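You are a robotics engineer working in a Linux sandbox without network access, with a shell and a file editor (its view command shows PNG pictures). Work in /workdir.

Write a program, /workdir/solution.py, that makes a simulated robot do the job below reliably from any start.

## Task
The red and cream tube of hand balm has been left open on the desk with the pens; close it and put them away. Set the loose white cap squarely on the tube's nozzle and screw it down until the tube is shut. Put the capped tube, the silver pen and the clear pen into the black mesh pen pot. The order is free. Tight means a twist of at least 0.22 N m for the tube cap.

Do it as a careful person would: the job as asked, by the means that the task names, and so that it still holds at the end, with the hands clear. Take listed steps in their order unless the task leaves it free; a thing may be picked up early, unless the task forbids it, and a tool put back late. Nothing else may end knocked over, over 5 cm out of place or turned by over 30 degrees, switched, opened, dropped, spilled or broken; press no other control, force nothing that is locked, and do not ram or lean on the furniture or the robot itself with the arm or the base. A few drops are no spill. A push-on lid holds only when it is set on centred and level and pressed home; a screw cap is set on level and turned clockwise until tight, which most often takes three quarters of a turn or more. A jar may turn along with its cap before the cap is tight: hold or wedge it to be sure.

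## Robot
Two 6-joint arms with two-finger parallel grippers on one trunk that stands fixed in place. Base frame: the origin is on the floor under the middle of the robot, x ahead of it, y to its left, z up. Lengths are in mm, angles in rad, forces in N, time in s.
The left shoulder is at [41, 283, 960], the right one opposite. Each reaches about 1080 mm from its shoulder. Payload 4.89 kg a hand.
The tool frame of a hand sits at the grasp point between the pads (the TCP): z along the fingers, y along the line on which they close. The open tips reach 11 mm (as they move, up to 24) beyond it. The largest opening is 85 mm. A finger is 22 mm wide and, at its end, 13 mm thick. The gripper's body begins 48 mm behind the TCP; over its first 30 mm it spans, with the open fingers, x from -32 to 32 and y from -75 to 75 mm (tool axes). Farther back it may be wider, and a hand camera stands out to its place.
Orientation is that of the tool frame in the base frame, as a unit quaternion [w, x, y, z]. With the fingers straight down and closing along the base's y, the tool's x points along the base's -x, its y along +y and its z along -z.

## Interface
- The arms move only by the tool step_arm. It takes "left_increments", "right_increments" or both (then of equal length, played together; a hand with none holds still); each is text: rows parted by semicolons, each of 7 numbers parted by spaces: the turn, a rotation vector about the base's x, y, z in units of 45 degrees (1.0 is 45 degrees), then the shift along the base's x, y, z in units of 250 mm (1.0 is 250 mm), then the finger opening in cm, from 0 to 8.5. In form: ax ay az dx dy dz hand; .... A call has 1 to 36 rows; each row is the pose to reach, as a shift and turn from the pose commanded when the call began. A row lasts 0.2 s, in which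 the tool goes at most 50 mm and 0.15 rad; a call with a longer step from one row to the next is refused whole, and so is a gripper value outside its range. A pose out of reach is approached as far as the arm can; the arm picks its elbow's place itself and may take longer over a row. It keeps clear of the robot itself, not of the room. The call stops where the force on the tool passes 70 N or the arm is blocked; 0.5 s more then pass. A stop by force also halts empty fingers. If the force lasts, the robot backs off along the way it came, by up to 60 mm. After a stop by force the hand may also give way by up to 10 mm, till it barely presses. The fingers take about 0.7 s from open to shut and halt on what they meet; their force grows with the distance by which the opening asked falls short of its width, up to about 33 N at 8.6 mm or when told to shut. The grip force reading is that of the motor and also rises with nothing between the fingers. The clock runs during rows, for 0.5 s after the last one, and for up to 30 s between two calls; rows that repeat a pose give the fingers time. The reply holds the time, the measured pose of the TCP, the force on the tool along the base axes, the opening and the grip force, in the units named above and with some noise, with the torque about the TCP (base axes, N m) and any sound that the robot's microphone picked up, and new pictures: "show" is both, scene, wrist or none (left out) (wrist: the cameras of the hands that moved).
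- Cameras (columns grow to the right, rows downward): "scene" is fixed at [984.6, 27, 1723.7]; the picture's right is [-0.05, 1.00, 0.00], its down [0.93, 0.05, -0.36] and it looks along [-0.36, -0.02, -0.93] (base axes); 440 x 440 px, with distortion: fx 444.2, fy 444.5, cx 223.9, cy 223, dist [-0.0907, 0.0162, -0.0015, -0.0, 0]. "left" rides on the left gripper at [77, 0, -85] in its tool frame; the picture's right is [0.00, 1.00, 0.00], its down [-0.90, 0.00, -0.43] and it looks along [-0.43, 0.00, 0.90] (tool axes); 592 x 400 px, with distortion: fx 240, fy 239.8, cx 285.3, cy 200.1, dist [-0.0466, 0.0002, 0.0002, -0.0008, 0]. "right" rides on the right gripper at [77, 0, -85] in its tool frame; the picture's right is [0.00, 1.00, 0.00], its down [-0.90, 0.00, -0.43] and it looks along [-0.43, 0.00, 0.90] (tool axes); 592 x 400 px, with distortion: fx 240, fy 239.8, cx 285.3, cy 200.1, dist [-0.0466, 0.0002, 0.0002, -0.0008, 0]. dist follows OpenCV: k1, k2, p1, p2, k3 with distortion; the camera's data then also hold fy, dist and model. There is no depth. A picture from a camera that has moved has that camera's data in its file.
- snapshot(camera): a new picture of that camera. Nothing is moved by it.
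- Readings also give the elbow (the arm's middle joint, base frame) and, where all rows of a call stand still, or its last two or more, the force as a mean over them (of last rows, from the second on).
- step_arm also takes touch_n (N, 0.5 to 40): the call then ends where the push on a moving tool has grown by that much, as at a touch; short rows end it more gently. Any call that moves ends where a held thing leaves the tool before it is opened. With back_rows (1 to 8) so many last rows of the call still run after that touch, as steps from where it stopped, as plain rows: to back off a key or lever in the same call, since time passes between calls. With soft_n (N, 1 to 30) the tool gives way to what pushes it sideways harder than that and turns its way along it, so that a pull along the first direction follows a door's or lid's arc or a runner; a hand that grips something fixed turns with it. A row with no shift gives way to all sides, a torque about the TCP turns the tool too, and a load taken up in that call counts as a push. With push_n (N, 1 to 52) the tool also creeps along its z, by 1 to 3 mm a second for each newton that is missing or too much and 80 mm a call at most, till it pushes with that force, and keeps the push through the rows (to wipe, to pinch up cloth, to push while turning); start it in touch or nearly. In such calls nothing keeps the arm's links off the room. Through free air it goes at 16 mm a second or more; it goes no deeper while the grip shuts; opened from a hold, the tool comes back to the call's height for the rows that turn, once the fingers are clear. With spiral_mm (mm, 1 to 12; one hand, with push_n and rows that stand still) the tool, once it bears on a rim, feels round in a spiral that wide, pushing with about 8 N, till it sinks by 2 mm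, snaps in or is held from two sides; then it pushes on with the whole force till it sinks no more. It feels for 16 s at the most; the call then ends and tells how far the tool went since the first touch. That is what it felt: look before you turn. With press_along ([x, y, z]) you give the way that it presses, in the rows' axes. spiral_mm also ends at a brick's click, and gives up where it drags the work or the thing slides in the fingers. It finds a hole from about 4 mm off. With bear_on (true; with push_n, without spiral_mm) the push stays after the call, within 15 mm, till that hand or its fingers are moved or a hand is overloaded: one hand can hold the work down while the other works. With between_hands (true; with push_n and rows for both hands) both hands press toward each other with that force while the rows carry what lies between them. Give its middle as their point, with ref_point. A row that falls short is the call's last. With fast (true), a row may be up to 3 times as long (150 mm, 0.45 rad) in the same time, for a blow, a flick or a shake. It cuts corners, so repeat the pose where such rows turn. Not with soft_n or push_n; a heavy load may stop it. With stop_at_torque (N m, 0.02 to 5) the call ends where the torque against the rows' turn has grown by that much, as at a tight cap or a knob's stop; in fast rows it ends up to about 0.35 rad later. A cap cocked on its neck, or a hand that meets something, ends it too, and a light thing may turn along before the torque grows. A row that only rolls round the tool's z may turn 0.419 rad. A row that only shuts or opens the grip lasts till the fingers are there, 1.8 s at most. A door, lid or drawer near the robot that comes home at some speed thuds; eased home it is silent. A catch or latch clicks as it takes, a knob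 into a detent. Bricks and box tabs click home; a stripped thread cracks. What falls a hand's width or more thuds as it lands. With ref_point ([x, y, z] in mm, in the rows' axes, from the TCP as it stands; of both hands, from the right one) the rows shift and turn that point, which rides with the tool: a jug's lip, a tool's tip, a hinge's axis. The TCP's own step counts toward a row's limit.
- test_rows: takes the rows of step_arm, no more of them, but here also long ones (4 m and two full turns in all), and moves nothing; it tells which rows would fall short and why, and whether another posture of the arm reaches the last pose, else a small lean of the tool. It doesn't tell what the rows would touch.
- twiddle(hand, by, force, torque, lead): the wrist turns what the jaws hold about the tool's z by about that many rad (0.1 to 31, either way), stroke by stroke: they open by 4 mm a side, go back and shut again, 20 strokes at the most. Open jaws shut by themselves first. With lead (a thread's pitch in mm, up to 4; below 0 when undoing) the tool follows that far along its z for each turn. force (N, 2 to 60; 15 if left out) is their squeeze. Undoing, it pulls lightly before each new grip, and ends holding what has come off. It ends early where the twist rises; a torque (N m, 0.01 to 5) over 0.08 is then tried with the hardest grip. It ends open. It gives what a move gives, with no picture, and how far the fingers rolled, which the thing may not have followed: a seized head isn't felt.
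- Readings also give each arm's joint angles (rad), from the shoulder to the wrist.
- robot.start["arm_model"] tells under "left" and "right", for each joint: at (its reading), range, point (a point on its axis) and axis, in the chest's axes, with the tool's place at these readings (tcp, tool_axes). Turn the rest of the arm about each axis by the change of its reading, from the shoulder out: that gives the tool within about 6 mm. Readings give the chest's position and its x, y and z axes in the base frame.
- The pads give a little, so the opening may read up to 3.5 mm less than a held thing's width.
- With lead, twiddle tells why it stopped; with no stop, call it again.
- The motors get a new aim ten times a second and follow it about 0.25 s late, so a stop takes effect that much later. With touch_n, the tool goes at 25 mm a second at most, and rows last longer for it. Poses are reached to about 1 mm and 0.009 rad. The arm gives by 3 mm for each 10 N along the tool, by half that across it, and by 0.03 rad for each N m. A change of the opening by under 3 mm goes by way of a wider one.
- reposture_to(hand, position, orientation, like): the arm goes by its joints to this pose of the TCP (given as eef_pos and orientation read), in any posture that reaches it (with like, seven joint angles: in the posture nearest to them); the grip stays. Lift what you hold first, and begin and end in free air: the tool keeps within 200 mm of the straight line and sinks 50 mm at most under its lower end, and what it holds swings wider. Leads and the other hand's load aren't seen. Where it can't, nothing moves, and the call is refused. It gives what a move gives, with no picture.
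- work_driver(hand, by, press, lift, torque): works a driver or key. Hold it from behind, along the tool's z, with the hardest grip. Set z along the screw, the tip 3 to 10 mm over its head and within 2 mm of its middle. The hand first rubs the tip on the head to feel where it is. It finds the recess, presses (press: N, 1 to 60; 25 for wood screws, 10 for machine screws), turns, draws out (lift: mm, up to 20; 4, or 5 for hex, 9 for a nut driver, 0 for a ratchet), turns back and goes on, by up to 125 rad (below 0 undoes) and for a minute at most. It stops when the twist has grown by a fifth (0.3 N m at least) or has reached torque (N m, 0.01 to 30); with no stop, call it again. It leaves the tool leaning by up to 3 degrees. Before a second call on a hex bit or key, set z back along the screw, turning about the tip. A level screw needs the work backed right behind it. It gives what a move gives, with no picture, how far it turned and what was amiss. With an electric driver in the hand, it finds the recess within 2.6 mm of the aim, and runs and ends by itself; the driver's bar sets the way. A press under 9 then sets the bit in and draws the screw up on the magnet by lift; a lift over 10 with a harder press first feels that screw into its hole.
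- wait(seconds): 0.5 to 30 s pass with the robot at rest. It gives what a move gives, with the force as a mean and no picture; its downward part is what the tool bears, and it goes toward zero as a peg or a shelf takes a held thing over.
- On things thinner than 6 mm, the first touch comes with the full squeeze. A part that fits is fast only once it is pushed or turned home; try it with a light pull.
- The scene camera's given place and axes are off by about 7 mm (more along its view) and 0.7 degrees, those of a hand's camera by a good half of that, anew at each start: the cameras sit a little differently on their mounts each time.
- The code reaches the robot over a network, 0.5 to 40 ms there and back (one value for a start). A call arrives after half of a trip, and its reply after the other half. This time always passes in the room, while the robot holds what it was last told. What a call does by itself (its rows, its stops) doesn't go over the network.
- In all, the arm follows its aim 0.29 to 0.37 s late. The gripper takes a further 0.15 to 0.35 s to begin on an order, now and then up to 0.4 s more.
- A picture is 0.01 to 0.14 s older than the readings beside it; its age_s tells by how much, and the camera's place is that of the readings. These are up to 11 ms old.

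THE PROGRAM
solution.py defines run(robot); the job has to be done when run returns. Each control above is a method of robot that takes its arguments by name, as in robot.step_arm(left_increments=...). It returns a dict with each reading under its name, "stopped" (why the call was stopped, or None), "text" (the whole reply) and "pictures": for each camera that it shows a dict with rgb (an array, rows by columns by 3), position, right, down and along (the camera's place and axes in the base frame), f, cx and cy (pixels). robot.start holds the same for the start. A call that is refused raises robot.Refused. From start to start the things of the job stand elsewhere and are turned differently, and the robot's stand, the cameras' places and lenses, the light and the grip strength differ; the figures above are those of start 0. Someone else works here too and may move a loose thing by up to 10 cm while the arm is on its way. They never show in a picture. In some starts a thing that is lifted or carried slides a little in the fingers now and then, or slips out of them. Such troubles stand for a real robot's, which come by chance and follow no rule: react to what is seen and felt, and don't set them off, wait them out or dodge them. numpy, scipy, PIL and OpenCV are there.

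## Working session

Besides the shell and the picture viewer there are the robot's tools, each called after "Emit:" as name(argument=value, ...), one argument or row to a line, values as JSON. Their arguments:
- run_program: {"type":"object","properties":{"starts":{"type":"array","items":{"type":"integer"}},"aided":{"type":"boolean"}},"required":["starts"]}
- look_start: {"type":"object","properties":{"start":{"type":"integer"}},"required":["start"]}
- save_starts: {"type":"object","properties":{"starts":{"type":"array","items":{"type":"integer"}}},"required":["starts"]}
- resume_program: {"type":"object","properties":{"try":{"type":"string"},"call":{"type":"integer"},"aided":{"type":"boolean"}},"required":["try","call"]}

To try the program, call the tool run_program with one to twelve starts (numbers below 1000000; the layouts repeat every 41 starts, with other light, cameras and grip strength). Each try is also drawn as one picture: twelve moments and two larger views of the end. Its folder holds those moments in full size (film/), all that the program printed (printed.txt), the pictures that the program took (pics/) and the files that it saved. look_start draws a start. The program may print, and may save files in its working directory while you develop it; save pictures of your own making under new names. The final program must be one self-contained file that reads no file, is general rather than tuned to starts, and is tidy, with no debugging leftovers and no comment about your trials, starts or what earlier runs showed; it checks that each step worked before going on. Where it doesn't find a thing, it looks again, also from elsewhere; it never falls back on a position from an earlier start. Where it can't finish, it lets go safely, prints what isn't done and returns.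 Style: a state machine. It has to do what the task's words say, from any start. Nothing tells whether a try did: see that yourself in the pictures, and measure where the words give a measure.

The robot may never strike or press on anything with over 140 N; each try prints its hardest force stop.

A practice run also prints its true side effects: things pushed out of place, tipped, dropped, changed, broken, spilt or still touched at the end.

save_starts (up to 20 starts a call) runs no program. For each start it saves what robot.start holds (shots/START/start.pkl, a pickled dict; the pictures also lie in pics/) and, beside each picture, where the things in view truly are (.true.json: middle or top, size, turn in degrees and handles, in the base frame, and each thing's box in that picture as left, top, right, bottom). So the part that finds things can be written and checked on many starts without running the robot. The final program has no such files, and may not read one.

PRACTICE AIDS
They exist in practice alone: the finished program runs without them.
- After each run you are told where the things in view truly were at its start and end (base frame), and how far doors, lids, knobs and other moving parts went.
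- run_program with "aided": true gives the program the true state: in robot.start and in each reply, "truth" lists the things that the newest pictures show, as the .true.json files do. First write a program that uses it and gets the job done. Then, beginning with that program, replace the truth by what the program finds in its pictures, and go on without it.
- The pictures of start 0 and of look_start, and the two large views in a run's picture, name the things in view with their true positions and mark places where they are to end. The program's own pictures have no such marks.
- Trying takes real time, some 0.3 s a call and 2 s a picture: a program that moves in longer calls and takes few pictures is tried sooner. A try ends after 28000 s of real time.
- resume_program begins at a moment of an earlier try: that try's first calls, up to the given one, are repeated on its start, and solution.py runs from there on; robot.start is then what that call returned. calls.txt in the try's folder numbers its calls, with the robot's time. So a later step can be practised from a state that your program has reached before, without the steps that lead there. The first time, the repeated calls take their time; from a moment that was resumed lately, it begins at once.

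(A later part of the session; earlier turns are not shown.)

```bash
cd /workdir; cat src/40_arm.py src/45_move.py
```

```text
# ---------------------------------------------------------------------------------------------------- the arms

CAMERA = np.array([77.0, 0.0, -85.0])       # in the tool's axes


def tip_reach(opening):
    """How far the fingertips stand out beyond the TCP."""
    return np.sqrt(57.0 ** 2 - (opening / 2 - 6) ** 2) - 32.8


def hand_boxes(opening):
    """Boxes (low and high corner, tool axes) that cover the fingers and the gripper's body."""
    w, tip = opening / 2, tip_reach(opening)
    finger = [((-11, w, tip - 40), (11, w + 13, tip)), ((-18, w, tip - 70), (18, w + 36, tip - 38)),
              ((-12, 50, -50), (12, 75, -28))]
    mirrored = [((a[0], -b[1], a[2]), (b[0], -a[1], b[2])) for a, b in finger]
    return finger + mirrored + [((-32, -75, -85), (32, 75, -48))]


@functools.lru_cache(None)
def hand_balls(opening):
    """Points on the hand and on its camera, as spheres without a radius."""
    parts = []
    for low, high in hand_boxes(opening) + [((54, -20, -108), (100, 20, -62))]:
        steps = [np.linspace(a, b, int(np.ceil((b - a) / 14)) + 1) for a, b in zip(low, high)]
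        points = np.array(list(itertools.product(*steps)))
        parts.append(points[((points == low) | (points == high)).any(1)])
    return spheres(np.vstack(parts), 0.0)


def carried(pose, balls):
    return spheres(pose.apply(balls[:, :3]), balls[:, 3])


class Kinematics:
    """One arm's joints. The right arm is the left one mirrored."""
    SHOULDER = np.array([60.0, 420.0, 960.0])
    UPPER, FORE, WRIST_1, WRIST_2, TOOL = 425.0, 392.0, 134.0, 100.0, 242.1
    LOW = np.array([-2.9, -1.6, 0.15, -1.1, 0.17, -3.0])      # inside the limits, and off the singular poses
    HIGH = np.array([2.9, 1.9, 2.8, 4.7, 2.9, 3.0])

    def __init__(self, side):
        self.mirror = np.array([1.0, side, 1.0])
        self.shoulder = self.SHOULDER * self.mirror

    def mirrored(self, pose):
        return Pose(pose.p * self.mirror, pose.R * np.outer(self.mirror, self.mirror))

    @staticmethod
    def plane(swing):
        """The way out along the arm, and the axis of its shoulder, elbow and first wrist joint."""
        return np.array([np.cos(swing), -np.sin(swing), 0]), np.array([np.sin(swing), np.cos(swing), 0])

    def joints(self, pose, limits=True):
        """The joint angles that reach this pose, or None."""
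        pose = self.mirrored(pose)
        x, z = pose.R[:, 0], pose.z
        wrist = pose.p - self.TOOL * z - self.SHOULDER
        swing = -np.arctan2(wrist[1], wrist[0]) - np.arcsin(min(self.WRIST_1 / np.hypot(*wrist[:2]), 1))
        out, side = self.plane(swing)
        pitch = np.arctan2(-z @ out, -z[2])
        link = out * np.cos(pitch) - Z * np.sin(pitch)
        far, high = (wrist - self.WRIST_2 * link) @ np.column_stack([out, Z])
        cosine = (far ** 2 + high ** 2 - self.UPPER ** 2 - self.FORE ** 2) / (2 * self.UPPER * self.FORE)
        elbow = np.arccos(np.clip(cosine, -1, 1))
        lift = np.arctan2(far, high) - np.arctan2(self.FORE * np.sin(elbow), self.UPPER + self.FORE * np.cos(elbow))
        q = np.array([swing, lift, elbow, lift + elbow - pitch, np.arccos(np.clip(-z @ side, -1, 1)),
                      np.arctan2(x @ cross(z, link), -x @ link)])
        return q if not limits or ((q > self.LOW) & (q < self.HIGH)).all() else None

    def chain(self, q):
        """The elbow, the three wrist joints and the tool's pose."""
        out, side = self.plane(q[0])
        pitch = q[1] + q[2] - q[3]
        link = out * np.cos(pitch) - Z * np.sin(pitch)
        z = np.sin(q[4]) * (-out * np.sin(pitch) - Z * np.cos(pitch)) - np.cos(q[4]) * side
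        x = np.sin(q[5]) * cross(z, link) - np.cos(q[5]) * link
        steps = [self.SHOULDER + self.UPPER * (out * np.sin(q[1]) + Z * np.cos(q[1])),
                 self.FORE * (out * np.sin(q[1] + q[2]) + Z * np.cos(q[1] + q[2])),
                 -self.WRIST_1 * side, self.WRIST_2 * link, self.TOOL * z]
        places = np.cumsum(steps, 0)
        return places[:4] * self.mirror, self.mirrored(Pose(places[4], np.column_stack([x, cross(z, x), z])))

    def link_balls(self, q):
        """Spheres that cover the forearm, the wrist and the hand's housing."""
        (elbow, first, second, third), tool = self.chain(q)
        runs = [(elbow, first, 9, 55), (first + 0.1 * (first - second), second, 4, 58),
                (second + 0.2 * (second - third), third, 4, 54),
                (third - 20 * tool.z, tool.p - 105 * tool.z, 7, np.linspace(56, 49, 7))]
        return np.vstack([spheres(np.linspace(a, b, count), radius) for a, b, count, radius in runs])

    def line(self, a, b, step=26.0, spin=0.12):
        """Poses from a to b, one for each row: the TCP goes straight, and the tool turns as the joints would."""
        start, end = self.joints(a, limits=False), self.joints(b, limits=False)
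        count = 1
        while True:
            poses = [a] + [Pose(a.p + t * (b.p - a.p), self.chain(start + t * (end - start))[1].R)
                           for t in np.arange(1, count) / count] + [b]
            need = max(max(np.linalg.norm(v.p - u.p) / step, turned(u.R, v.R) / spin)
                       for u, v in zip(poses, poses[1:]))
            if need <= 1:
                return poses[1:]
            count = max(count + 1, int(np.ceil(count * need)))


class Arm(Kinematics):
    """One arm with its hand, what it holds, and its moves."""
    MARGIN = 15.0

    def __init__(self, body, name, side):
        super().__init__(side)
        self.body, self.name = body, name
        self.grip = 85.0            # the opening that is asked for
        self.load = None            # the held thing, in the tool's axes
        self.rest = None            # a pose of the hand in which that thing is on the desk
        self.home = Pose(np.array([480.0, 330.0 * side, 1080.0]), DOWN)

    @property
    def other(self):
        return self.body.right if self is self.body.left else self.body.left

    @property
    def pose(self):
        w, x, y, z = self.body.readings[self.name + "_orientation"]
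        return Pose(np.array(self.body.readings[self.name + "_eef_pos"], float),
                    Rotation.from_quat([x, y, z, w]).as_matrix())

    @property
    def opening(self):
        return self.body.readings[self.name + "_gripper_width"]

    @property
    def held(self):
        """The held thing where it is now."""
        return self.load.moved(self.pose @ self.load.pose)

    @property
    def holds(self):
        return self.load is not None and self.opening > 4

    def check_grip(self):
        if not self.holds:
            raise Setback(f"the {self.load.kind} has slipped out")

    def hold(self, thing):
        self.load = thing.moved(self.pose.inverse() @ thing.pose)

    # ------------------------------------------------------------------------------------------ planning

    def stance(self, pose=None, opening=None, load=None):
        """The arm at a pose, by default as it is now."""
        if pose is None:
            return Stance(self, self.pose, self.opening, self.load)
        return Stance(self, pose, self.opening if opening is None else opening, load)

    def route(self, start, goal, but=(), beside=None):
        """The rows of a short way from one stance to a pose that keeps clear of everything, or None."""
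        beside = (beside or self.other.stance()).balls()

        def gap(pose):
            return replace(start, pose=pose).gap(but, beside)

        ends = [(start.pose.p, gap(start.pose)), (goal.p, gap(goal))]

        def clear(pose):
            return gap(pose) >= min(self.MARGIN, *(g - 1.5 + 0.15 * np.linalg.norm(pose.p - p) for p, g in ends))

        def ways_out(pose):
            inward = unit((self.shoulder - pose.p) * [1, 1, 0])
            up, back, off = map(pose.shifted, (45 * Z, -70 * pose.z, 200 * Z + 130 * inward))
            further = map(pose.shifted, (110 * Z, -150 * pose.z, 110 * Z + 70 * inward))
            ways = [[up], [back], [off], [up, off], *([p] for p in further)]
            return [[]] + [way for way in ways if min(map(gap, way)) > self.MARGIN / 2]

        @functools.lru_cache(None)
        def leg(a, b):
            poses = self.line(a, b)
            return poses if all(map(clear, poses[len(poses) // 2:] + poses[:len(poses) // 2])) else None

        if ends[1][1] < 0:
            return None
        if leg(start.pose, goal):
            return leg(start.pose, goal)
        middles = [[]] if start.load else [[], [self.home]]
        ways = [[start.pose, *a, *m, *b[::-1], goal]
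                for a, m, b in itertools.product(ways_out(start.pose), middles, ways_out(goal))]
        for way in sorted(ways, key=lambda way: sum(np.linalg.norm(b.p - a.p) for a, b in zip(way, way[1:]))):
            if all(leg(a, b) for a, b in zip(way, way[1:])):
                return [pose for a, b in zip(way, way[1:]) for pose in leg(a, b) + [b]]
        return None

    # ------------------------------------------------------------------------------------------ moving

    def play(self, poses, **options):
        """Run these poses as rows. Returns why they were stopped, or None."""
        base = self.pose
        for first in range(0, len(poses), 22):
            part = poses[first:first + 22]
            rows = [(*rotvec(p.R @ base.R.T) / (np.pi / 4), *(p.p - base.p) / 250, self.grip / 10) for p in part]
            text = "; ".join(" ".join(f"{value:.5f}" for value in row) for row in rows)
            stopped = self.body.call("step_arm", **{self.name + "_increments": text}, **options)["stopped"]
            if stopped:
                return stopped
            base = part[-1]
        return None

    def follow(self, poses):
        stopped = self.play(poses + poses[-1:] * 2)
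        if stopped:
            raise Setback(f"the {self.name} hand was stopped: {stopped}")
        if np.linalg.norm(self.pose.p - poses[-1].p) > 12:
            raise Setback(f"the {self.name} hand fell short of its aim")

    def go(self, goal, but=()):
        """Travel to a pose by a way that is clear."""
        if np.linalg.norm(self.pose.p - goal.p) > 2 or turned(self.pose.R, goal.R) > 0.01:
            poses = self.route(self.stance(), goal, but)
            if poses is None:
                raise Setback(f"the {self.name} hand has no clear way")
            self.follow(poses)

    def slide(self, goal, step=20.0):
        """A short straight move that its planner has checked."""
        self.follow(self.line(self.pose, goal, step))

    def settle(self, goal, tolerance=0.5):
        """A short straight move, repeated until the reading agrees."""
        for _ in range(3):
            if np.linalg.norm(self.pose.p - goal.p) < tolerance and turned(self.pose.R, goal.R) < 0.006:
                return
            self.slide(goal)

    def feel(self, shift, force, step=2.0):
        """Creep by this shift. Returns whether the hand touched something on the way."""
        stopped = self.play(self.line(self.pose, self.pose.shifted(shift), step), touch_n=force)
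        if stopped and "force on the tool" not in stopped:
            raise Setback(f"the {self.name} hand was stopped: {stopped}")
        return bool(stopped)

    def fingers(self, opening):
        self.grip = opening
        self.play([self.pose] * 3)

    def clasp(self, thing, widths):
        """Shut the fingers on a thing, and check that they feel its width."""
        self.fingers(0.0)
        log("grip", self.opening)  #DEV
        if not widths[0] < self.opening < widths[1]:
            raise Setback(f"the {self.name} fingers missed the {thing.kind}")
        self.hold(thing)

    def release(self, opening):
        self.load = None
        self.fingers(opening)


@dataclass
class Stance:
    """An arm as it stands, or might stand."""
    arm: Arm
    pose: Pose
    opening: float
    load: Thing = None

    def shifted(self, by):
        return replace(self, pose=self.pose.shifted(by))

    def balls(self):
        parts = [self.arm.link_balls(self.arm.joints(self.pose, limits=False)),
                 carried(self.pose, hand_balls(round(min(self.opening, 85))))]
        return np.vstack(parts + ([carried(self.pose, self.load.balls())] if self.load else []))

    def gap(self, but=(), beside=np.zeros((0, 4))):
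        """The least gap to the room (except the things in `but`) and to the spheres beside; -inf if out of reach.

        A load also has to stay inside the desk's edge, and the cap or the open tube off the pot, lest it slip.
        """
        if self.arm.joints(self.pose) is None:
            return -np.inf
        room = self.arm.body.room
        gap = room.clearance(self.balls(), but, beside)
        if self.load:
            place = self.pose.apply(self.load.p)
            gap = min(gap, room.from_edge(place) - 15)
            if self.load.kind in ("cap", "tube") and not self.load.capped:
                gap = min(gap, flat_distance(place, room.pot.p) - POT_RADIUS - 15)
        return gap


class Body:
    """The robot's controls, its newest readings and its cameras."""

    def __init__(self, robot):
        self.robot = robot
        self.readings = dict(robot.start)
        self.left, self.right = Arm(self, "left", 1), Arm(self, "right", -1)
        self.mounts = {camera: np.zeros(6) for camera in ("scene", "left", "right")}
        self.room = None

    def call(self, control, **arguments):
        try:
            reply = getattr(self.robot, control)(**arguments)
        except self.robot.Refused as refusal:
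            raise Setback(f"{control} was refused: {refusal}") from refusal
        self.readings.update(reply)
        return reply

    def view(self, camera):
        """A new picture, with the parts of it marked that the arms cover."""
        view = View(self.call("snapshot", camera=camera)["pictures"][camera], self.mounts[camera])
        for arm in (self.left, self.right):
            solids = [arm.pose.apply(list(itertools.product(*zip(*box)))) for box in hand_boxes(arm.opening)]
            view.hide(solids, arm.link_balls(arm.joints(arm.pose, limits=False)))
        return view
```

```bash
cd /workdir; cat src/50_find.py src/55_fit.py
```

```text
# ---------------------------------------------------------------------------------------------------- finding

class Map:
    """A square of a picture, laid flat at some height and seen from above; rows run along x, columns along y."""

    def __init__(self, view, centre, half, step):
        self.step = step
        span = np.arange(-round(half / step), round(half / step) + 1) * step
        self.points = grid(np.array(centre, float), X, Y, span, span)
        self.rgb, self.seen = view.sample(self.points)

    def mean(self, values, along, across):
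        """The mean over boxes of this size, which lie along the columns."""
        return cv2.blur(values, (self.cells(along), self.cells(across)))

    def filled(self, values):
        """The values, with their median where the room isn't seen."""
        return np.where(self.seen, values, np.median(values[self.seen]) if self.seen.any() else 0).astype(np.float32)

    def cells(self, length):
        return 2 * int(length / self.step / 2) + 1

    def ahead(self, values, along=0.0, across=0.0):
        return np.roll(values, (-round(across / self.step), -round(along / self.step)), (0, 1))

    def disc(self, diameter):
        return cv2.getStructuringElement(cv2.MORPH_ELLIPSE, (self.cells(diameter),) * 2)

    def sweep(self, layers, allowed, response, yaws):
        """The best score, place and bearing of a pattern that `response` looks for along the columns."""
        size, best = self.seen.shape, (-np.inf, None, None)
        stack = np.dstack([allowed, *layers]).astype(np.float32)
        for yaw in yaws:
            warp = cv2.getRotationMatrix2D(((size[0] - 1) / 2,) * 2, 90 - yaw, 1)
            inside, *turned_layers = cv2.split(cv2.warpAffine(stack, warp, size))
            score = np.where(inside > 0.5, response(*turned_layers), -np.inf)
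            row, column = np.unravel_index(score.argmax(), size)
            if score[row, column] > best[0]:
                v, u = cv2.invertAffineTransform(warp) @ [column, row, 1]
                best = (float(score[row, column]), self.points[0, 0] + self.step * np.array([u, v, 0]), yaw)
        return best


def find_desk(views, height):
    """The desk's origin: the shift of the furniture model that best explains where bare wood is seen."""
    step, votes = 3.0, 0.0
    points = grid(np.array([0, 0, height]), X, Y, np.arange(450, 1250, step), np.arange(-650, 650, step))
    for view in views:
        rgb, seen = view.sample(points)
        colour = greyness(rgb)
        wood = np.percentile(colour[seen & (np.abs(points[..., 1]) < 200) & (points[..., 0] > 750)], 30)
        votes = votes + seen * np.clip((wood + 0.3 - colour) / 0.15, -1, 1)
    model = grid(Z, X, Y, np.arange(-60, 400, step), np.arange(-450, 450, step))
    bare = (model[..., 0] > 0) & (Room.box_distances(model, Room.FURNITURE[Room.FLAT]).min(-1) > 0)
    match = cv2.matchTemplate(np.float32(votes), np.float32(2.0 * bare - 1), cv2.TM_CCORR)
    row, column = np.unravel_index(match.argmax(), match.shape)
    return points[row, column] - model[0, 0] * [1, 1, 0]


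def on_desk(room, top):
    """The places of a map where a loose thing can lie: on the bare desk or on the mouse pad."""
    local = top.points - room.origin
    return top.seen & (local[..., 0] > 0) & (local[..., 0] < 420) & (room.from_clutter(top.points, 5) > 4) \
        & (local[..., 1] > -380) & (local[..., 1] < 550)


def apart(top, known, gap):
    """The places of a map that are this far from the known things."""
    free = np.ones(top.seen.shape, np.uint8)
    for thing in known:
        for *point, radius in thing.balls():
            row, column = np.round((point - top.points[0, 0])[:2] / top.step).astype(int)
            cv2.circle(free, (int(column), int(row)), round((radius + gap) / top.step), 0, -1)
    return free > 0


def spot_tube(view, room, centre, half, step):
    """The lying tube, by its red band between two cream ones."""
    top = Map(view, np.r_[centre[:2], room.desk + 12], half, step)

    def response(light, red):
        front, middle, rear = (top.ahead(top.mean(light, size, 14), at) for at, size in ((28, 20), (0, 22), (-24, 10)))
        beside = np.maximum(*(top.ahead(top.mean(light, 20, 6), 28, side) for side in (-19, 19)))
        band, seam = top.mean(red, 22, 16), top.ahead(top.mean(red, 6, 22), -38)
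        cream = np.maximum(*(top.ahead(top.mean(red, 10, 14), at) for at in (28, -24)))
        return np.minimum.reduce([front - middle, rear - middle, 1.5 * (band - cream)]) \
            + 0.3 * np.minimum(front - beside, 1) + 0.5 * np.minimum(seam - cream, 1)

    score, place, yaw = top.sweep([lightness(top.rgb), crimson(top.rgb)], on_desk(room, top), response,
                                  range(0, 360, 8))
    return lying("tube", place, yaw, room.desk, score=score) if score > 0.6 else None


def spot_cap(view, room, centre, half, step, known=()):
    """The cap: a white patch of its size that isn't part of a known thing."""
    top = Map(view, np.r_[centre[:2], room.desk + 11], half, step)
    white = top.filled(np.log(top.rgb.min(-1) + 8))
    patch = cv2.morphologyEx(white, cv2.MORPH_OPEN, top.disc(13))
    score = cv2.GaussianBlur(patch - cv2.morphologyEx(patch, cv2.MORPH_OPEN, top.disc(44)), (0, 0), 5 / step)
    allowed = on_desk(room, top) & apart(top, known, 7)
    row, column = np.unravel_index(np.where(allowed, score, 0).argmax(), score.shape)
    cap = standing("cap", top.points[row, column], room.desk)
    cap.score = float(score[row, column] * allowed[row, column])
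    return cap if cap.score > 0.8 else None


def pen_colour(rgb):
    """How much a colour differs from the wood's as a pen's does: greyer, and often lighter."""
    return greyness(rgb) + 0.25 * lightness(rgb)


def spot_pens(view, room, centre, half, step, known):
    """Pens, as straight grey ridges with wood on both sides; which end is which is left open.

    A faint or partly hidden ridge only counts while a pen is unaccounted for.
    """
    top = Map(view, np.r_[centre[:2], room.desk + PEN_RADIUS], half, step)
    colour, allowed, pens = pen_colour(top.rgb), on_desk(room, top), []

    def response(colour, usable):
        line = top.mean(colour, 6, 5)
        ridge = line - np.maximum(top.ahead(line, 0, -9), top.ahead(line, 0, 9))
        return top.mean(np.clip(ridge, -0.1, 0.45) * usable, 130, 0)

    listed = len(room.find("pen"))
    for count in range(listed, 2):
        usable = allowed & apart(top, [*known, *pens], 3)
        score, place, yaw = top.sweep([colour, usable], allowed, response, range(0, 180, 4))
        if score < (0.17 if count + sum(thing.kind == "pen" for thing in room.stowed) < 2 else 0.33):
            break
        pens.append(lying("pen", place, yaw, room.desk, length=PEN_LENGTH, score=score))
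    return pens


def spot_things(view, room, centre, half):
    """The loose things in a picture that the room doesn't list yet."""
    found = []
    tube = not room.find("tube") and spot_tube(view, room, centre, half, 2.5)
    found += [fit_on_desk(tube, [view])] if tube else []
    cap = not room.find("cap") and spot_cap(view, room, centre, half, 2.0, room.things + found)
    found += [fit_on_desk(cap, [view])] if cap else []
    return found + spot_pens(view, room, centre, half, 2.5, room.things + found)


def spot_pot(view, room, centre, half, step):
    """The pot, by its dark floor and by the dark ring of its rim."""
    floor, rim = (Map(view, np.r_[centre[:2], room.desk + h], half, step) for h in (POT_FLOOR, POT_HEIGHT))
    radius = np.hypot(*np.mgrid[-50:50.1:step, -50:50.1:step])
    score = 0.0
    for top, inner, outer in ((floor, (0, 37), (43, 49)), (rim, (37, 41), (43, 48))):
        wood = top.filled(np.log(top.rgb[..., 0] + 8) - greyness(top.rgb))
        wood = np.minimum(wood, np.median(wood))
        dark, light = (np.float32((radius >= a) & (radius <= b)) for a, b in (inner, outer))
        score = score + cv2.filter2D(wood, -1, light / light.sum() - dark / dark.sum())
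    score = score * (room.from_clutter(floor.points) > 30) * (room.from_edge(floor.points) > 10)
    row, column = np.unravel_index(score.argmax(), score.shape)
    pot = standing("pot", floor.points[row, column], room.desk)
    pot.score = float(score[row, column])
    return pot if pot.score > 0.5 else None


# ---------------------------------------------------------------------------------------------------- measuring
#
# An outline is a list of (points, outward, colour): points in the thing's own axes that should lie on an edge in the
# picture, the way out across that edge, and a measure of colour that falls that way.

STRIP = 0.5


def pale(rgb):
    return (rgb[..., 1] + rgb[..., 2]) / 2


def rosy(rgb):
    return rgb[..., 0] + rgb[..., 2] - 2 * rgb[..., 1]


def grey(rgb):
    return 1.5 * (rgb[..., 2] - rgb[..., 0])


def flanks(eye, along, section):
    """Where the sight from the eye grazes a body at these places on its z axis, and the way out there.

    section(along) gives the half axes of the body's elliptic section.
    """
    (width, depth), (next_width, next_depth) = section(along), section(along + 1)
    u, v, level = eye[0] / width, eye[1] / depth, np.ones((2, len(along)))
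    for _ in range(5):
        angles = np.arctan2(v, u) + [[-1], [1]] * np.arccos(np.clip(level / np.hypot(u, v), -0.99, 0.99))
        c, s = np.cos(angles), np.sin(angles)
        taper = c * c * (next_width / width - 1) + s * s * (next_depth / depth - 1)
        level = (level + 1 + (eye[2] - along) * taper) / 2
    points = np.stack([width * c, depth * s, np.broadcast_to(along, c.shape)], -1).reshape(-1, 3)
    return points, unit(np.stack([c / width, s / depth, 0 * c], -1).reshape(-1, 3))


def end_edge(eye, height, radius, facing, count=28):
    """The part of a cylinder's end that is seen against the background; facing is 1 for its top, -1 for its foot."""
    outward = circle(np.zeros(3), np.eye(3), 1.0, count)
    points = radius * outward + height * Z
    shown = (((eye - points) * outward).sum(1) > 0) != (facing * (eye[2] - height) > 0)
    return points[shown], outward[shown] + facing * Z


def cylinder_outline(eye, low, high, radius, colour, count=28):
    sides = flanks(eye, np.linspace(low + 1.5, high - 1.5, 5), lambda _: (radius, radius))
    ends = end_edge(eye, low, radius, -1, count), end_edge(eye, high, radius, 1, count)
    return [(*edge, colour) for edge in (sides, *ends)]


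def tube_outline(eye, capped):
    tail, (first, second, third), shoulder = TUBE_TAIL, TUBE_BANDS, TUBE_SHOULDER
    edges = []
    for low, high, colour in ((first, second, pale), (second, third, rosy), (third, shoulder, pale)):
        edges.append((*flanks(eye, np.arange(low + 2.5, high - 1, 3), tube_section), colour))
    for along, way in ((first, -1), (second, 1), (third, -1), (TUBE_LINE, 1)):
        width, depth = tube_section(along)
        outward = circle(np.zeros(3), np.eye(3), 1.0, 24)
        points = outward * [width, depth, 0] + along * Z
        shown = (unit(eye - points) * unit(outward / [width, depth, 1])).sum(1) > 0.45
        edges.append((points[shown], np.tile(way * Z, (shown.sum(), 1)), pale))
    if capped:
        return edges
    points, outward = end_edge(eye, shoulder, 11.5, 1, 20)
    beside = np.abs(points @ cross(Z, unit(eye * [1, 1, 0]))) > NOZZLE_RADIUS + 1.5
    edges.append((points[beside], outward[beside], pale))
    if abs(unit(eye - NOZZLE_TOP * Z)[2]) < 0.65:
        edges += cylinder_outline(eye, NOZZLE_FOOT + 1, NOZZLE_TOP, NOZZLE_RADIUS, pale, 12)[::2]
    return edges


def outline(thing, eye):
    eye = thing.pose.inverse().apply(eye)
    if thing.kind == "tube":
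        return tube_outline(eye, thing.capped)
    if thing.kind == "cap":
        return cylinder_outline(eye, -CAP_HEIGHT / 2, CAP_HEIGHT / 2, CAP_RADIUS, pale)
    return cylinder_outline(eye, 0.0, POT_HEIGHT, POT_RADIUS, grey, 60)


def seek_edges(thing, view, reach, aloft):
    """For each point of the outline that is in view: its normal in the picture, the edge found along that normal
    within reach (mm), the pixel's size there, and how clear the edge is (0 to 1).

    A thing aloft has an unknown background, which may be lighter than the thing or darker.
    """
    found = []
    for local, outward, colour in outline(thing, view.pose.p):
        if not len(local):
            continue
        points, outward = thing.pose.apply(local), outward @ thing.pose.R.T
        sight = points - view.pose.p
        along = np.cross(np.cross(thing.axis, local @ thing.pose.R.T), sight)
        flank = np.abs(outward @ thing.axis) < 1e-6
        across = np.where(flank[:, None], outward, along * np.sign((along * outward).sum(1))[:, None])
        pixels, size = view.project(points), np.linalg.norm(sight, axis=1) / view.K[0, 0]
        normals = unit(view.project(points + 0.1 * unit(across)) - pixels)
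        offsets = np.arange(-1, 1.001, 1 / 16) * (reach / size.mean() + 2)
        step = offsets[1] - offsets[0]
        rgb, seen = view.colours(pixels[:, None] + offsets[:, None] * normals[:, None], view.depth(points)[:, None])
        fall = -ndimage.gaussian_filter1d(colour(rgb), 0.7 / step, axis=1, order=1, mode="nearest") / step
        if aloft:
            fall = np.maximum(fall, -0.5 * fall)
        best = np.argmax((fall * (1 - 0.4 * (offsets / offsets[-1]) ** 2))[:, 1:-1], 1) + 1
        before, peak, after = (fall[np.arange(len(best)), best + k] for k in (-1, 0, 1))
        offset = offsets[best] + step * np.clip(0.5 * (before - after) / np.minimum(before + after - 2 * peak, -1e-6), -1, 1)
        clear = np.clip((peak - 1.5) / 5, 0, 1)
        found.append(np.column_stack([local, normals, pixels + offset[:, None] * normals, size, clear])[seen[:, 16]])
    found = np.vstack(found)
    return found[:, :3], found[:, 3:5], found[:, 5:7], found[:, 7], found[:, 8]


def fit_outline(thing, views, axes, spread, aloft=False):
    """Move the thing until its outline lies on the edges in the views.

    `spread` tells how far it may be off: shifts along the given axes and turns about them, through its middle.
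    The score of the result is the share of its outline that lies on clear edges.
    """
    pivot = Pose(thing.p, axes)
    local, spread, x = pivot.inverse() @ thing.pose, np.array(spread, float), np.zeros(6)
    for reach in (6.0, 3.0, 1.5, 1.2):
        edges = [seek_edges(thing, view, reach, aloft) for view in views]
        clear = np.concatenate([edge[4] for edge in edges])
        if len(clear) < 8:
            return replace(thing, score=0.0)

        def gaps(x):
            pose = pivot.nudged(x * spread) @ local
            return np.concatenate([((view.project(pose.apply(points)) - found) * normals).sum(1) * size
                                   for view, (points, normals, found, size, _) in zip(views, edges)])

        x = least_squares(lambda x: np.r_[gaps(x) * clear, x], x, loss="soft_l1", f_scale=reach / 4, max_nfev=15).x
        thing = thing.moved(pivot.nudged(x * spread) @ local)
    return replace(thing, score=float(np.mean(clear * (np.abs(gaps(x)) < 1.0 + 0.4 * edges[0][3].mean()))))


def fit_on_desk(thing, views):
    """As fit_outline, for a thing that can only shift on the desk and turn on it."""
    spin = 10 if thing.kind != "pot" and abs(thing.axis[2]) < 0.5 else 0
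    return fit_outline(thing, views, np.eye(3), [10, 10, 0, 0, 0, spin])


def pen_strip(pen, view, side):
    """The picture along a pen's line in cells of STRIP mm, with the places along it and across it."""
    along, across = np.arange(-125, 125.01, STRIP), np.arange(-side, side + 0.01, STRIP)
    return *view.sample(grid(pen.p, pen.pose.R[:, 0], pen.axis, across, along)), along, across


def fit_pen_line(pen, view, desk, side):
    """Shift the pen by up to `side` and turn it a little onto the ridge in the picture.

    The score of the result is the share of its visible length that lies on a ridge.
    """
    rgb, seen, along, across = pen_strip(pen, view, side + 18)
    line, flank = cv2.blur(pen_colour(rgb), (7, 15)), round(9 / STRIP)
    ridge = np.maximum(line - np.maximum(np.roll(line, flank, 0), np.roll(line, -flank, 0)), -0.1) * seen
    trials = np.array(list(itertools.product(np.arange(-side, side + 0.1, 0.5), np.linspace(-side, side, 25) / 100)))
    columns = np.flatnonzero(np.abs(along) < pen.length / 2 - 10)
    rows = np.round((trials[:, :1] + trials[:, 1:] * along[columns] - across[0]) / STRIP).astype(int)
    best = np.argmax(ridge[rows, columns].mean(1) - 0.05 * np.abs(trials[:, 1]))
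    shown = seen[rows[best], columns]
    score = (ridge[rows[best], columns][shown] > 0.12).mean() if shown.sum() * STRIP > 20 else 0.0
    offset, slope = trials[best][:, None] * pen.pose.R[:, 0]
    return lying("pen", pen.p + offset, bearing(pen.axis + slope), desk, length=pen.length, score=score)


def measure_pen(pen, view, desk):
    """A pen's line and both its ends from close by, or None. Its button is at the end with the black clip."""
    pen = fit_pen_line(fit_pen_line(pen, view, desk, 9.0), view, desk, 3.0)
    rgb, seen, along, across = pen_strip(pen, view, 12.0)
    colour, seen = pen_colour(rgb), seen[np.abs(across) < 5].all(0)
    ridge = colour[np.abs(across) < 1.6].mean(0) - np.minimum(colour[across < -8].mean(0), colour[across > 8].mean(0))
    level = max(np.median(ridge[np.abs(along) < 50]), 0.05)
    total = np.r_[0, np.cumsum(np.clip(ridge / level - 0.45, -0.45, 0.45) * seen)]
    runs = [(total[n:] - total[:-n], n) for n in range(round(138 / STRIP), round(166 / STRIP))]
    gains, count = max(runs, key=lambda run: run[0].max())
    first = int(gains.argmax())
    if pen.score < 0.75 or not np.pad(seen, 8)[first:first + count + 16].all():
        return None
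    value = cv2.blur(np.log(rgb.max(-1) + 8), (15, 1))
    shade = cv2.morphologyEx(value, cv2.MORPH_BLACKHAT, np.ones((13, 1))) - 0.5 * value
    shade = shade[np.abs(across) < 5.6, first:first + count].max(0)
    clip = slice(round(14 / STRIP), round(42 / STRIP))
    way = 1 if shade[::-1][clip].mean() > shade[clip].mean() else -1
    measure_pen.debug = (rgb[:, max(first - 20, 0):first + count + 20], shade[::-1][clip].mean() - shade[clip].mean())  #DEV
    return lying("pen", pen.at(along[first:first + count].mean()), bearing(way * pen.axis), desk,
                 length=count * STRIP, score=pen.score)
```

```bash
cd /workdir; cat src/60_plan.py
```

```text
# ---------------------------------------------------------------------------------------------------- planning

HOVER = 45.0                # the hand stops this far over a grasp and looks once more
TUBE_PITCH = 6.0            # the held tube leans away from the palm, which keeps the hand's camera off the cap
TUBE_GRIP = 16.0            # where the tube is gripped, along its axis
FLAT_GRIP = (0.0, 0.0, 8.0)     # the tube's middle in the left hand's axes, when it is held by its flat sides
SIDE_LOOK = 95.0            # where on that axis the right fingertips are while their camera looks at the tube
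POT_PLAY = 38.0             # the pot is never moved farther than this from where it stood
OPENING = {"pen": 26.0, "cap": 44.0, "tube": 50.0, "pot": 24.0}
WIDTH = {"pen": (5.0, 14.0), "cap": (20.0, 27.0), "tube": (24.0, 35.0), "flat": (8.0, 22.0)}


def tilted(yaw, degrees):
    """Straight down, swung by this angle toward a bearing."""
    return heading(yaw) * np.sin(np.radians(degrees)) - Z * np.cos(np.radians(degrees))


def grasp(arm, thing, point, yaw, tilt, side=1, opening=None):
    """The stance whose fingertips rest on the desk beside a point, pointing toward a bearing by the tilt.

    With side 1 the camera is ahead of the fingers, with -1 behind. Its load is the thing as it will be held.
    """
    opening = opening or OPENING[thing.kind]
    axes = frame(tilted(yaw, tilt), side * heading(yaw))
    tips = np.r_[point[:2], point[2] + 11 * abs(np.sin(np.radians(tilt)))]
    pose = Pose(tips - tip_reach(opening) * axes[:, 2], axes)
    return Stance(arm, pose, opening, thing.moved(pose.inverse() @ thing.pose))


class Planner:
    """Finds grasps and places that the arms can reach without touching anything else."""

    def __init__(self, body):
        self.body, self.room, self.left, self.right = body, body.room, body.left, body.right

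    def on_desk(self, point):
        return np.r_[point[:2], self.room.desk]

    def beside(self, arm):
        """Where the other arm will be: at home, unless it holds something."""
        return arm.other.stance() if arm.other.load else arm.other.stance(arm.other.home)

    def approachable(self, stance, thing, beside=None):
        """Whether the empty hand can come down to this stance from above."""
        if any(stance.arm.joints(stance.pose.shifted(up * Z)) is None for up in (0, HOVER)):
            return False
        empty, beside = replace(stance, load=None), (beside or self.beside(stance.arm)).balls()
        return all(empty.shifted(up * Z).gap([thing], beside) > need for up, need in ((6, 4.5), (22, 6), (HOVER, 8)))

    def has_way(self, stance):
        """Whether the empty hand can travel from home to the place over this stance."""
        arm = stance.arm
        return arm.route(arm.stance(arm.home, stance.opening), stance.pose.shifted(HOVER * Z), beside=self.beside(arm))

    def lookouts(self, point, distance, targets=()):
        """Stances from which a free hand's camera looks down on a point and sees the targets past the pot."""
        arms, options = [arm for arm in (self.left, self.right) if not arm.load], []
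        for arm, tilt, swing, roll in itertools.product(arms, (0, 15, 30, 42), (0, -25, 25), (0, -70, 70, -150, 150)):
            yaw = bearing(point - arm.shoulder) + swing
            axes = frame(tilted(yaw, tilt), -heading(yaw)) @ turn(Z, roll)
            sight = axes @ unit([-0.17, 0, 1])
            eye = point - distance * sight
            cost = angle_between(sight, -Z) + 0.05 * abs(roll) + 0.03 * np.linalg.norm(eye - arm.pose.p)
            options.append((cost, arm.stance(Pose(eye - axes @ CAMERA, axes)), eye))
        for _, stance, eye in sorted(options, key=lambda option: option[0]):
            if all(self.room.pot_distance(np.linspace(eye, target, 30)).min() > 5 for target in targets) \
                    and stance.gap(beside=self.beside(stance.arm).balls()) > 20:
                yield stance

    # ------------------------------------------------------------------------------------------ capping

    def tube_grasp(self, tube):
        return grasp(self.left, tube, self.on_desk(tube.at(TUBE_GRIP)), bearing(tube.axis), TUBE_SLOPE + TUBE_PITCH)

    def tube_in_reach(self, tube):
        stance = self.tube_grasp(tube)
        return self.approachable(stance, tube) and self.has_way(stance)

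    @staticmethod
    def over_nozzle(tube, palm, height, sideways=False):
        """The right hand on the tube's axis, with its fingertips at this place on it.

        Its camera is opposite the left palm, or else looks at the tube from the robot's side.
        """
        axes = frame(-tube.axis, cross(palm.z, Z) if sideways else palm.z)
        return Pose(tube.at(height + tip_reach(2 * CAP_RADIUS)), axes)

    def stations(self, load):
        """Stances of the left hand that hold the tube up for the right one, the lowest and most upright first."""
        room, options = self.room, []
        for inside, y, z, yaw, pitch in itertools.product(range(60, 230, 40), range(-150, 251, 50), (85, 105, 135),
                                                          range(-125, -69, 9), (0, 5, 10, 15)):
            place = np.array([room.origin[0] + inside, y, room.desk + z])
            cost = pitch + 0.2 * z + 0.25 * abs(inside - 140) + 0.15 * max(0, 190 - flat_distance(place, room.pot.p))
            options.append((cost + 0.02 * abs(y - 80), place, yaw, pitch))
        used = set()
        for _, place, yaw, pitch in sorted(options, key=lambda option: option[0]):
            stance = self.left.stance(Pose(place, frame(tilted(yaw, 90 - pitch), Z)), 30.0, load)
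            if tuple(place[:2]) in used or self.left.joints(stance.pose) is None:
                continue
            tube = load.moved(stance.pose @ load.pose)
            over = [self.right.stance(self.over_nozzle(tube, stance.pose, *where), 36.0)
                    for where in ((CAP_SHUT, False), (CAP_SHUT, True), (SIDE_LOOK + 15, True))]
            q = self.left.joints(stance.pose)
            if q[2] > 0.35 and q[4] > 0.25 and all(s.gap() > 15 for s in over + [stance]):
                used.add(tuple(place[:2]))
                yield stance, over[-1].pose

    def cap_grasps(self, cap):
        """The right hand's grasps of the standing cap from straight above."""
        grasps = [grasp(self.right, cap, self.on_desk(cap.p), yaw, 0) for yaw in (-120, -150, -90, 180, -60, 150, -30)]
        return [g for g in grasps if cap.axis[2] > 0.9 and self.approachable(g, cap, self.left.stance(self.left.home))]

    def waits(self, load):
        """Stances in which the left hand can wait with the tube low over the desk."""
        for x, y, yaw in itertools.product(range(70, 320, 40), range(100, 420, 50), (-90, -50)):
            tube = lying("tube", self.room.origin + [x, y, 0], yaw, self.room.desk + HOVER)
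            stance = self.left.stance(tube.pose @ load.pose.inverse(), 30.0, load)
            if self.room.from_clutter(tube.p) > 40 and stance.gap() > 15:
                yield stance

    def capping(self, cap, load):
        """Where the left hand waits with the tube, how the right one takes the cap, and where they meet; or None."""
        grasps = self.cap_grasps(cap)
        waits = [w for w in self.waits(load) if flat_distance(w.pose.p, cap.p) > 150] if grasps else []
        for station, over in itertools.islice(self.stations(load), 8) if grasps else ():
            nearest = sorted(waits, key=lambda wait: flat_distance(wait.pose.p, station.pose.p + 170 * Y))
            for wait, g in itertools.product([station] + nearest[:12], grasps):
                lifted = replace(g.shifted(HOVER * Z), opening=2 * CAP_RADIUS)
                if self.approachable(g, cap, wait) and self.right.route(lifted, over, [cap], wait) \
                        and self.left.route(wait, station.pose, [cap], replace(lifted, pose=over)):
                    return wait, g, station, over
        return None

    # ------------------------------------------------------------------------------------------ stowing

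    def in_pot(self, thing, azimuth, lean, roll):
        """The thing standing in the pot and leaning on its rim toward this bearing."""
        axis = -tilted(azimuth + 180, lean)
        foot, at_rim = (TUBE_TAIL, 20.0) if thing.kind == "tube" else (-thing.length / 2, 28.0)
        offset = at_rim - (POT_HEIGHT - POT_FLOOR) * np.tan(np.radians(lean))
        place = self.room.pot.p + offset * heading(azimuth) + POT_FLOOR * Z - foot * axis
        return thing.moved(Pose(place, frame(axis, heading(azimuth + 90)) @ turn(Z, roll)))

    def stowing(self, arm, load, avoid=()):
        """The stance in which to let the load go in the pot, and the height above it from which to lower it."""
        room, beside, options = self.room, self.beside(arm).balls(), []
        taken = np.vstack([thing.balls() for thing in room.stowed] + [np.array([[0, 0, 0, 0]])])
        leans, rolls = ((12, 18, 24), (0, 180, 30, 150, -30, -150)) if load.kind == "tube" else ((11,), range(0, 360, 20))
        for azimuth, lean in itertools.product(range(-180, 180, 20), leans):
            balls = self.in_pot(load, azimuth, lean, 0).balls()
            space = min((cdist(balls[:, :3], taken[:, :3]) - balls[:, 3:] - taken[:, 3]).min(), 14)
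            cost = lean - 3 * space + sum(30 * (angle_between(heading(azimuth), way) < 45) for way in avoid)
            if load.kind == "tube":
                cost += 0.1 * angle_between(heading(azimuth), (arm.shoulder - room.pot.p) * [1, 1, 0])
            for roll in rolls:
                pose = self.in_pot(load, azimuth, lean, roll).pose @ load.pose.inverse()
                q = arm.joints(pose)
                if q is not None and q[4] > 0.4:
                    strain = 0.2 * abs(np.sin(np.radians(roll))) * 90 * (load.kind == "tube")
                    options.append((cost + strain + 0.15 * angle_between(pose.z, -Z) + 4 * max(0, 0.8 - q[2]), pose))
        for _, pose in sorted(options, key=lambda option: option[0])[:150]:
            entry = POT_HEIGHT + 14
            if arm.stance(pose.shifted(entry * Z), 24.0, load).gap(room.stowed, beside) < 6:
                continue
            for up in (0, 4, 8, 12):
                stance = arm.stance(pose.shifted(up * Z), WIDTH[load.kind][1] + 8)
                if stance.gap(beside=beside) > 3:
                    if all(stance.shifted(h * Z).gap(beside=beside) > 10 for h in (12, 35, 70)):
                        return stance, entry - up
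                    break
        return None

    def pen_grasp(self, pen):
        """A grasp near the button, tilted toward the tip, from which the pen can go into the pot tip first."""
        arms = sorted((self.left, self.right), key=lambda arm: flat_distance(arm.shoulder, pen.p))
        for tilt, arm, side in itertools.product((26, 34, 18, 42), arms, (1, -1)):
            stance = grasp(arm, pen, self.on_desk(pen.at(pen.length / 2 - 34)), bearing(-pen.axis), tilt, side)
            if self.approachable(stance, pen) and self.stowing(arm, stance.load) and self.has_way(stance):
                return stance
        return None

    # ------------------------------------------------------------------------------------------ moving things

    def loose_grasps(self, thing):
        """Any grasps that serve to shift a thing on the desk, the plainest first."""
        arms, options = [arm for arm in (self.left, self.right) if not arm.load], []
        tilts = (0, 12, -12, 22, -22, 31, -31, 40, -40, 48, -48)
        if thing.kind == "pen":
            ways = itertools.product((0, 12, -12, 25, -25, 38, -38, 50, -50, 60, -60), (0, 20, -20, 38, -38, 55, -55), tilts)
        elif thing.kind == "tube":
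            ways = itertools.product((0,), (TUBE_GRIP,), tilts[:7])
        else:
            ways = itertools.product(range(-90, 90, 30), (0,), tilts[:9])
        for (skew, along, tilt), arm, side in itertools.product(ways, arms, (1, -1)):
            cost = abs(tilt) + 0.5 * abs(along) + 2.5 * abs(skew) * (thing.kind == "pen")
            options.append((cost + 0.02 * flat_distance(arm.shoulder, thing.p) + 2 * side, arm, skew, along, tilt, side))
        for _, arm, skew, along, tilt, side in sorted(options, key=lambda option: option[0]):
            point, held, opening = self.on_desk(thing.at(along)), thing, OPENING[thing.kind]
            if thing.kind == "pen":             # closing fingers swing a pen in line with them
                opening += 22 * abs(np.tan(np.radians(skew))) + 2 * PEN_RADIUS * (1 / np.cos(np.radians(skew)) - 1)
                held = thing.moved(Pose(point, turn(Z, skew)) @ Pose(-point, np.eye(3)) @ thing.pose)
            stance = grasp(arm, held, point, bearing(thing.axis) + skew, tilt, side, opening)
            if self.approachable(stance, thing) and (held is thing or self.lies_free(held, thing, 0)):
                yield stance

    def lies_free(self, moved, thing, gap):
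        balls = moved.balls()
        others = np.vstack([t.balls() for t in self.room.things if t is not thing] + [np.zeros((1, 4))])
        return min((self.room.from_clutter(balls[:, :3]) - balls[:, 3]).min(),
                   (self.room.from_edge(balls) - 25).min(), (self.room.pot_distance(balls[:, :3]) - balls[:, 3]).min(),
                   (cdist(balls[:, :2], others[:, :2]) - balls[:, 3:] - others[:, 3]).min()) > gap

    def shifting(self, thing, wanted):
        """A grasp of the thing, and a stance in which to set it down so that wanted(thing) holds; or None."""
        room = self.room
        places = [room.origin + [x, y, 0] for x in range(50, 300, 25) for y in range(-200, 330, 25)]
        spins = range(-165, 181, 15) if abs(thing.axis[2]) < 0.5 else range(-90, 91, 45)
        judge = functools.lru_cache(None)(lambda index, yaw: self.judge(thing, places[index], yaw, wanted))
        for stance in filter(self.has_way, itertools.islice(self.loose_grasps(thing), 16)):
            arm, held = stance.arm, stance.load.moved(stance.pose @ stance.load.pose)
            facing = bearing(held.pose.R[:, 0])
            options = [(flat_distance(place, held.p) + 0.8 * abs(spin) + 0.8 * max(0, 110 - room.from_edge(place)),
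                        index, (15 * round(facing / 15) + spin) % 360)
                       for index, place in enumerate(places) for spin in spins]
            for _, index, yaw in sorted(options):
                down = replace(stance, pose=self.relaid(held, places[index], yaw).pose @ stance.load.pose.inverse())
                q = arm.joints(down.pose)
                if q is None or q[2] < 0.4 or not judge(index, yaw) or not self.approachable(down, thing):
                    continue
                start = replace(stance.shifted(HOVER * Z), opening=WIDTH[thing.kind][1])
                if arm.route(start, down.pose.shifted(HOVER * Z), [thing], self.beside(arm)):
                    return stance, down
        return None

    def blockers(self, thing):
        """The things without which this one could be grasped, each with a test of whether it is out of the way."""
        for other in [other for other in self.room.things if other is not thing]:
            if cdist(other.balls()[:, :2], thing.balls()[:, :2]).min() < 70:
                with self.room.supposing(other, None):
                    stance = next(self.loose_grasps(thing), None)
                if stance:
                    yield other, lambda _, stance=stance: self.approachable(stance, thing)

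    def nudging(self, thing, origin):
        """A pinch of the pot's rim, and a shift of the pot that frees the thing and stays near origin; or None."""
        room, pot = self.room, self.room.pot
        away = bearing(pot.p - thing.p)
        for swing in (0, 35, -35, 70, -70, 105, -105):
            offset = pot.p + POT_PLAY * heading(away + swing) - origin
            moved = standing("pot", origin + offset * min(1, POT_PLAY / np.linalg.norm(offset)), room.desk)
            shift = moved.p - pot.p
            with room.supposing(pot, moved):
                if min(room.from_clutter(moved.p), room.from_edge(moved.p)) < POT_RADIUS + 8 \
                        or any(room.pot_distance(other.balls()[:, :3]).min() < 15 for other in room.things) \
                        or not any(self.loose_grasps(thing)):
                    continue
            for tilt, side, arm, yaw in itertools.product((0, 15, 30), (1, -1), (self.left, self.right), range(0, 360, 20)):
                for rim in (heading(yaw + 90), heading(yaw - 90)):
                    stance = grasp(arm, pot, pot.at(POT_HEIGHT - 22) + (POT_RADIUS - 1) * rim, yaw, tilt, side)
                    if self.approachable(stance, pot) and arm.stance(stance.pose.shifted(shift)).gap([pot, *room.stowed]) > 8:
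                        return stance, shift
        return None

    def laying(self, arm):
        """A stance in which the hand can put its load down on a free part of the desk, or None."""
        room, held, resting = self.room, arm.held, arm.load.moved(arm.rest @ arm.load.pose)
        places = [room.origin + [x, y, 0] for x in range(70, 300, 30) for y in range(-200, 330, 30)]
        options = []
        for place, yaw in itertools.product(places, range(-180, 180, 30)):
            pose = self.relaid(resting, place, yaw).pose @ arm.load.pose.inverse()
            cost = flat_distance(place, held.p) + 40 * turned(pose.R, arm.pose.R) + 1.5 * max(0, 130 - room.from_edge(place))
            options.append((cost, place, yaw, pose))
        for _, place, yaw, pose in sorted(options, key=lambda option: option[0]):
            stance = arm.stance(pose, OPENING[held.kind], arm.load)
            if self.lies_free(self.relaid(resting, place, yaw), None, 30) \
                    and self.approachable(stance, None, arm.other.stance()) \
                    and arm.route(arm.stance(), pose.shifted(HOVER * Z)):
                return stance
        return None

    @staticmethod
    def relaid(thing, place, yaw):
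        """The thing at another place, turned about the vertical until its x axis has this bearing."""
        spin = turn(Z, yaw - bearing(thing.pose.R[:, 0]))
        return thing.moved(Pose(np.r_[place[:2], thing.p[2]], spin @ thing.pose.R))

    def judge(self, thing, place, yaw, wanted):
        """Whether the thing would lie free there and be as wanted, even if it came to rest a little off."""
        if not self.lies_free(self.relaid(thing, place, yaw), thing, 22):
            return False
        for x, y, spin in ((0, 0, 0), (5, 5, 4), (5, -5, -4), (-6, 0, 0)):
            moved = self.relaid(thing, place + [x, y, 0], yaw + spin)
            with self.room.supposing(thing, moved):
                if not wanted(moved):
                    return False
        return True
```

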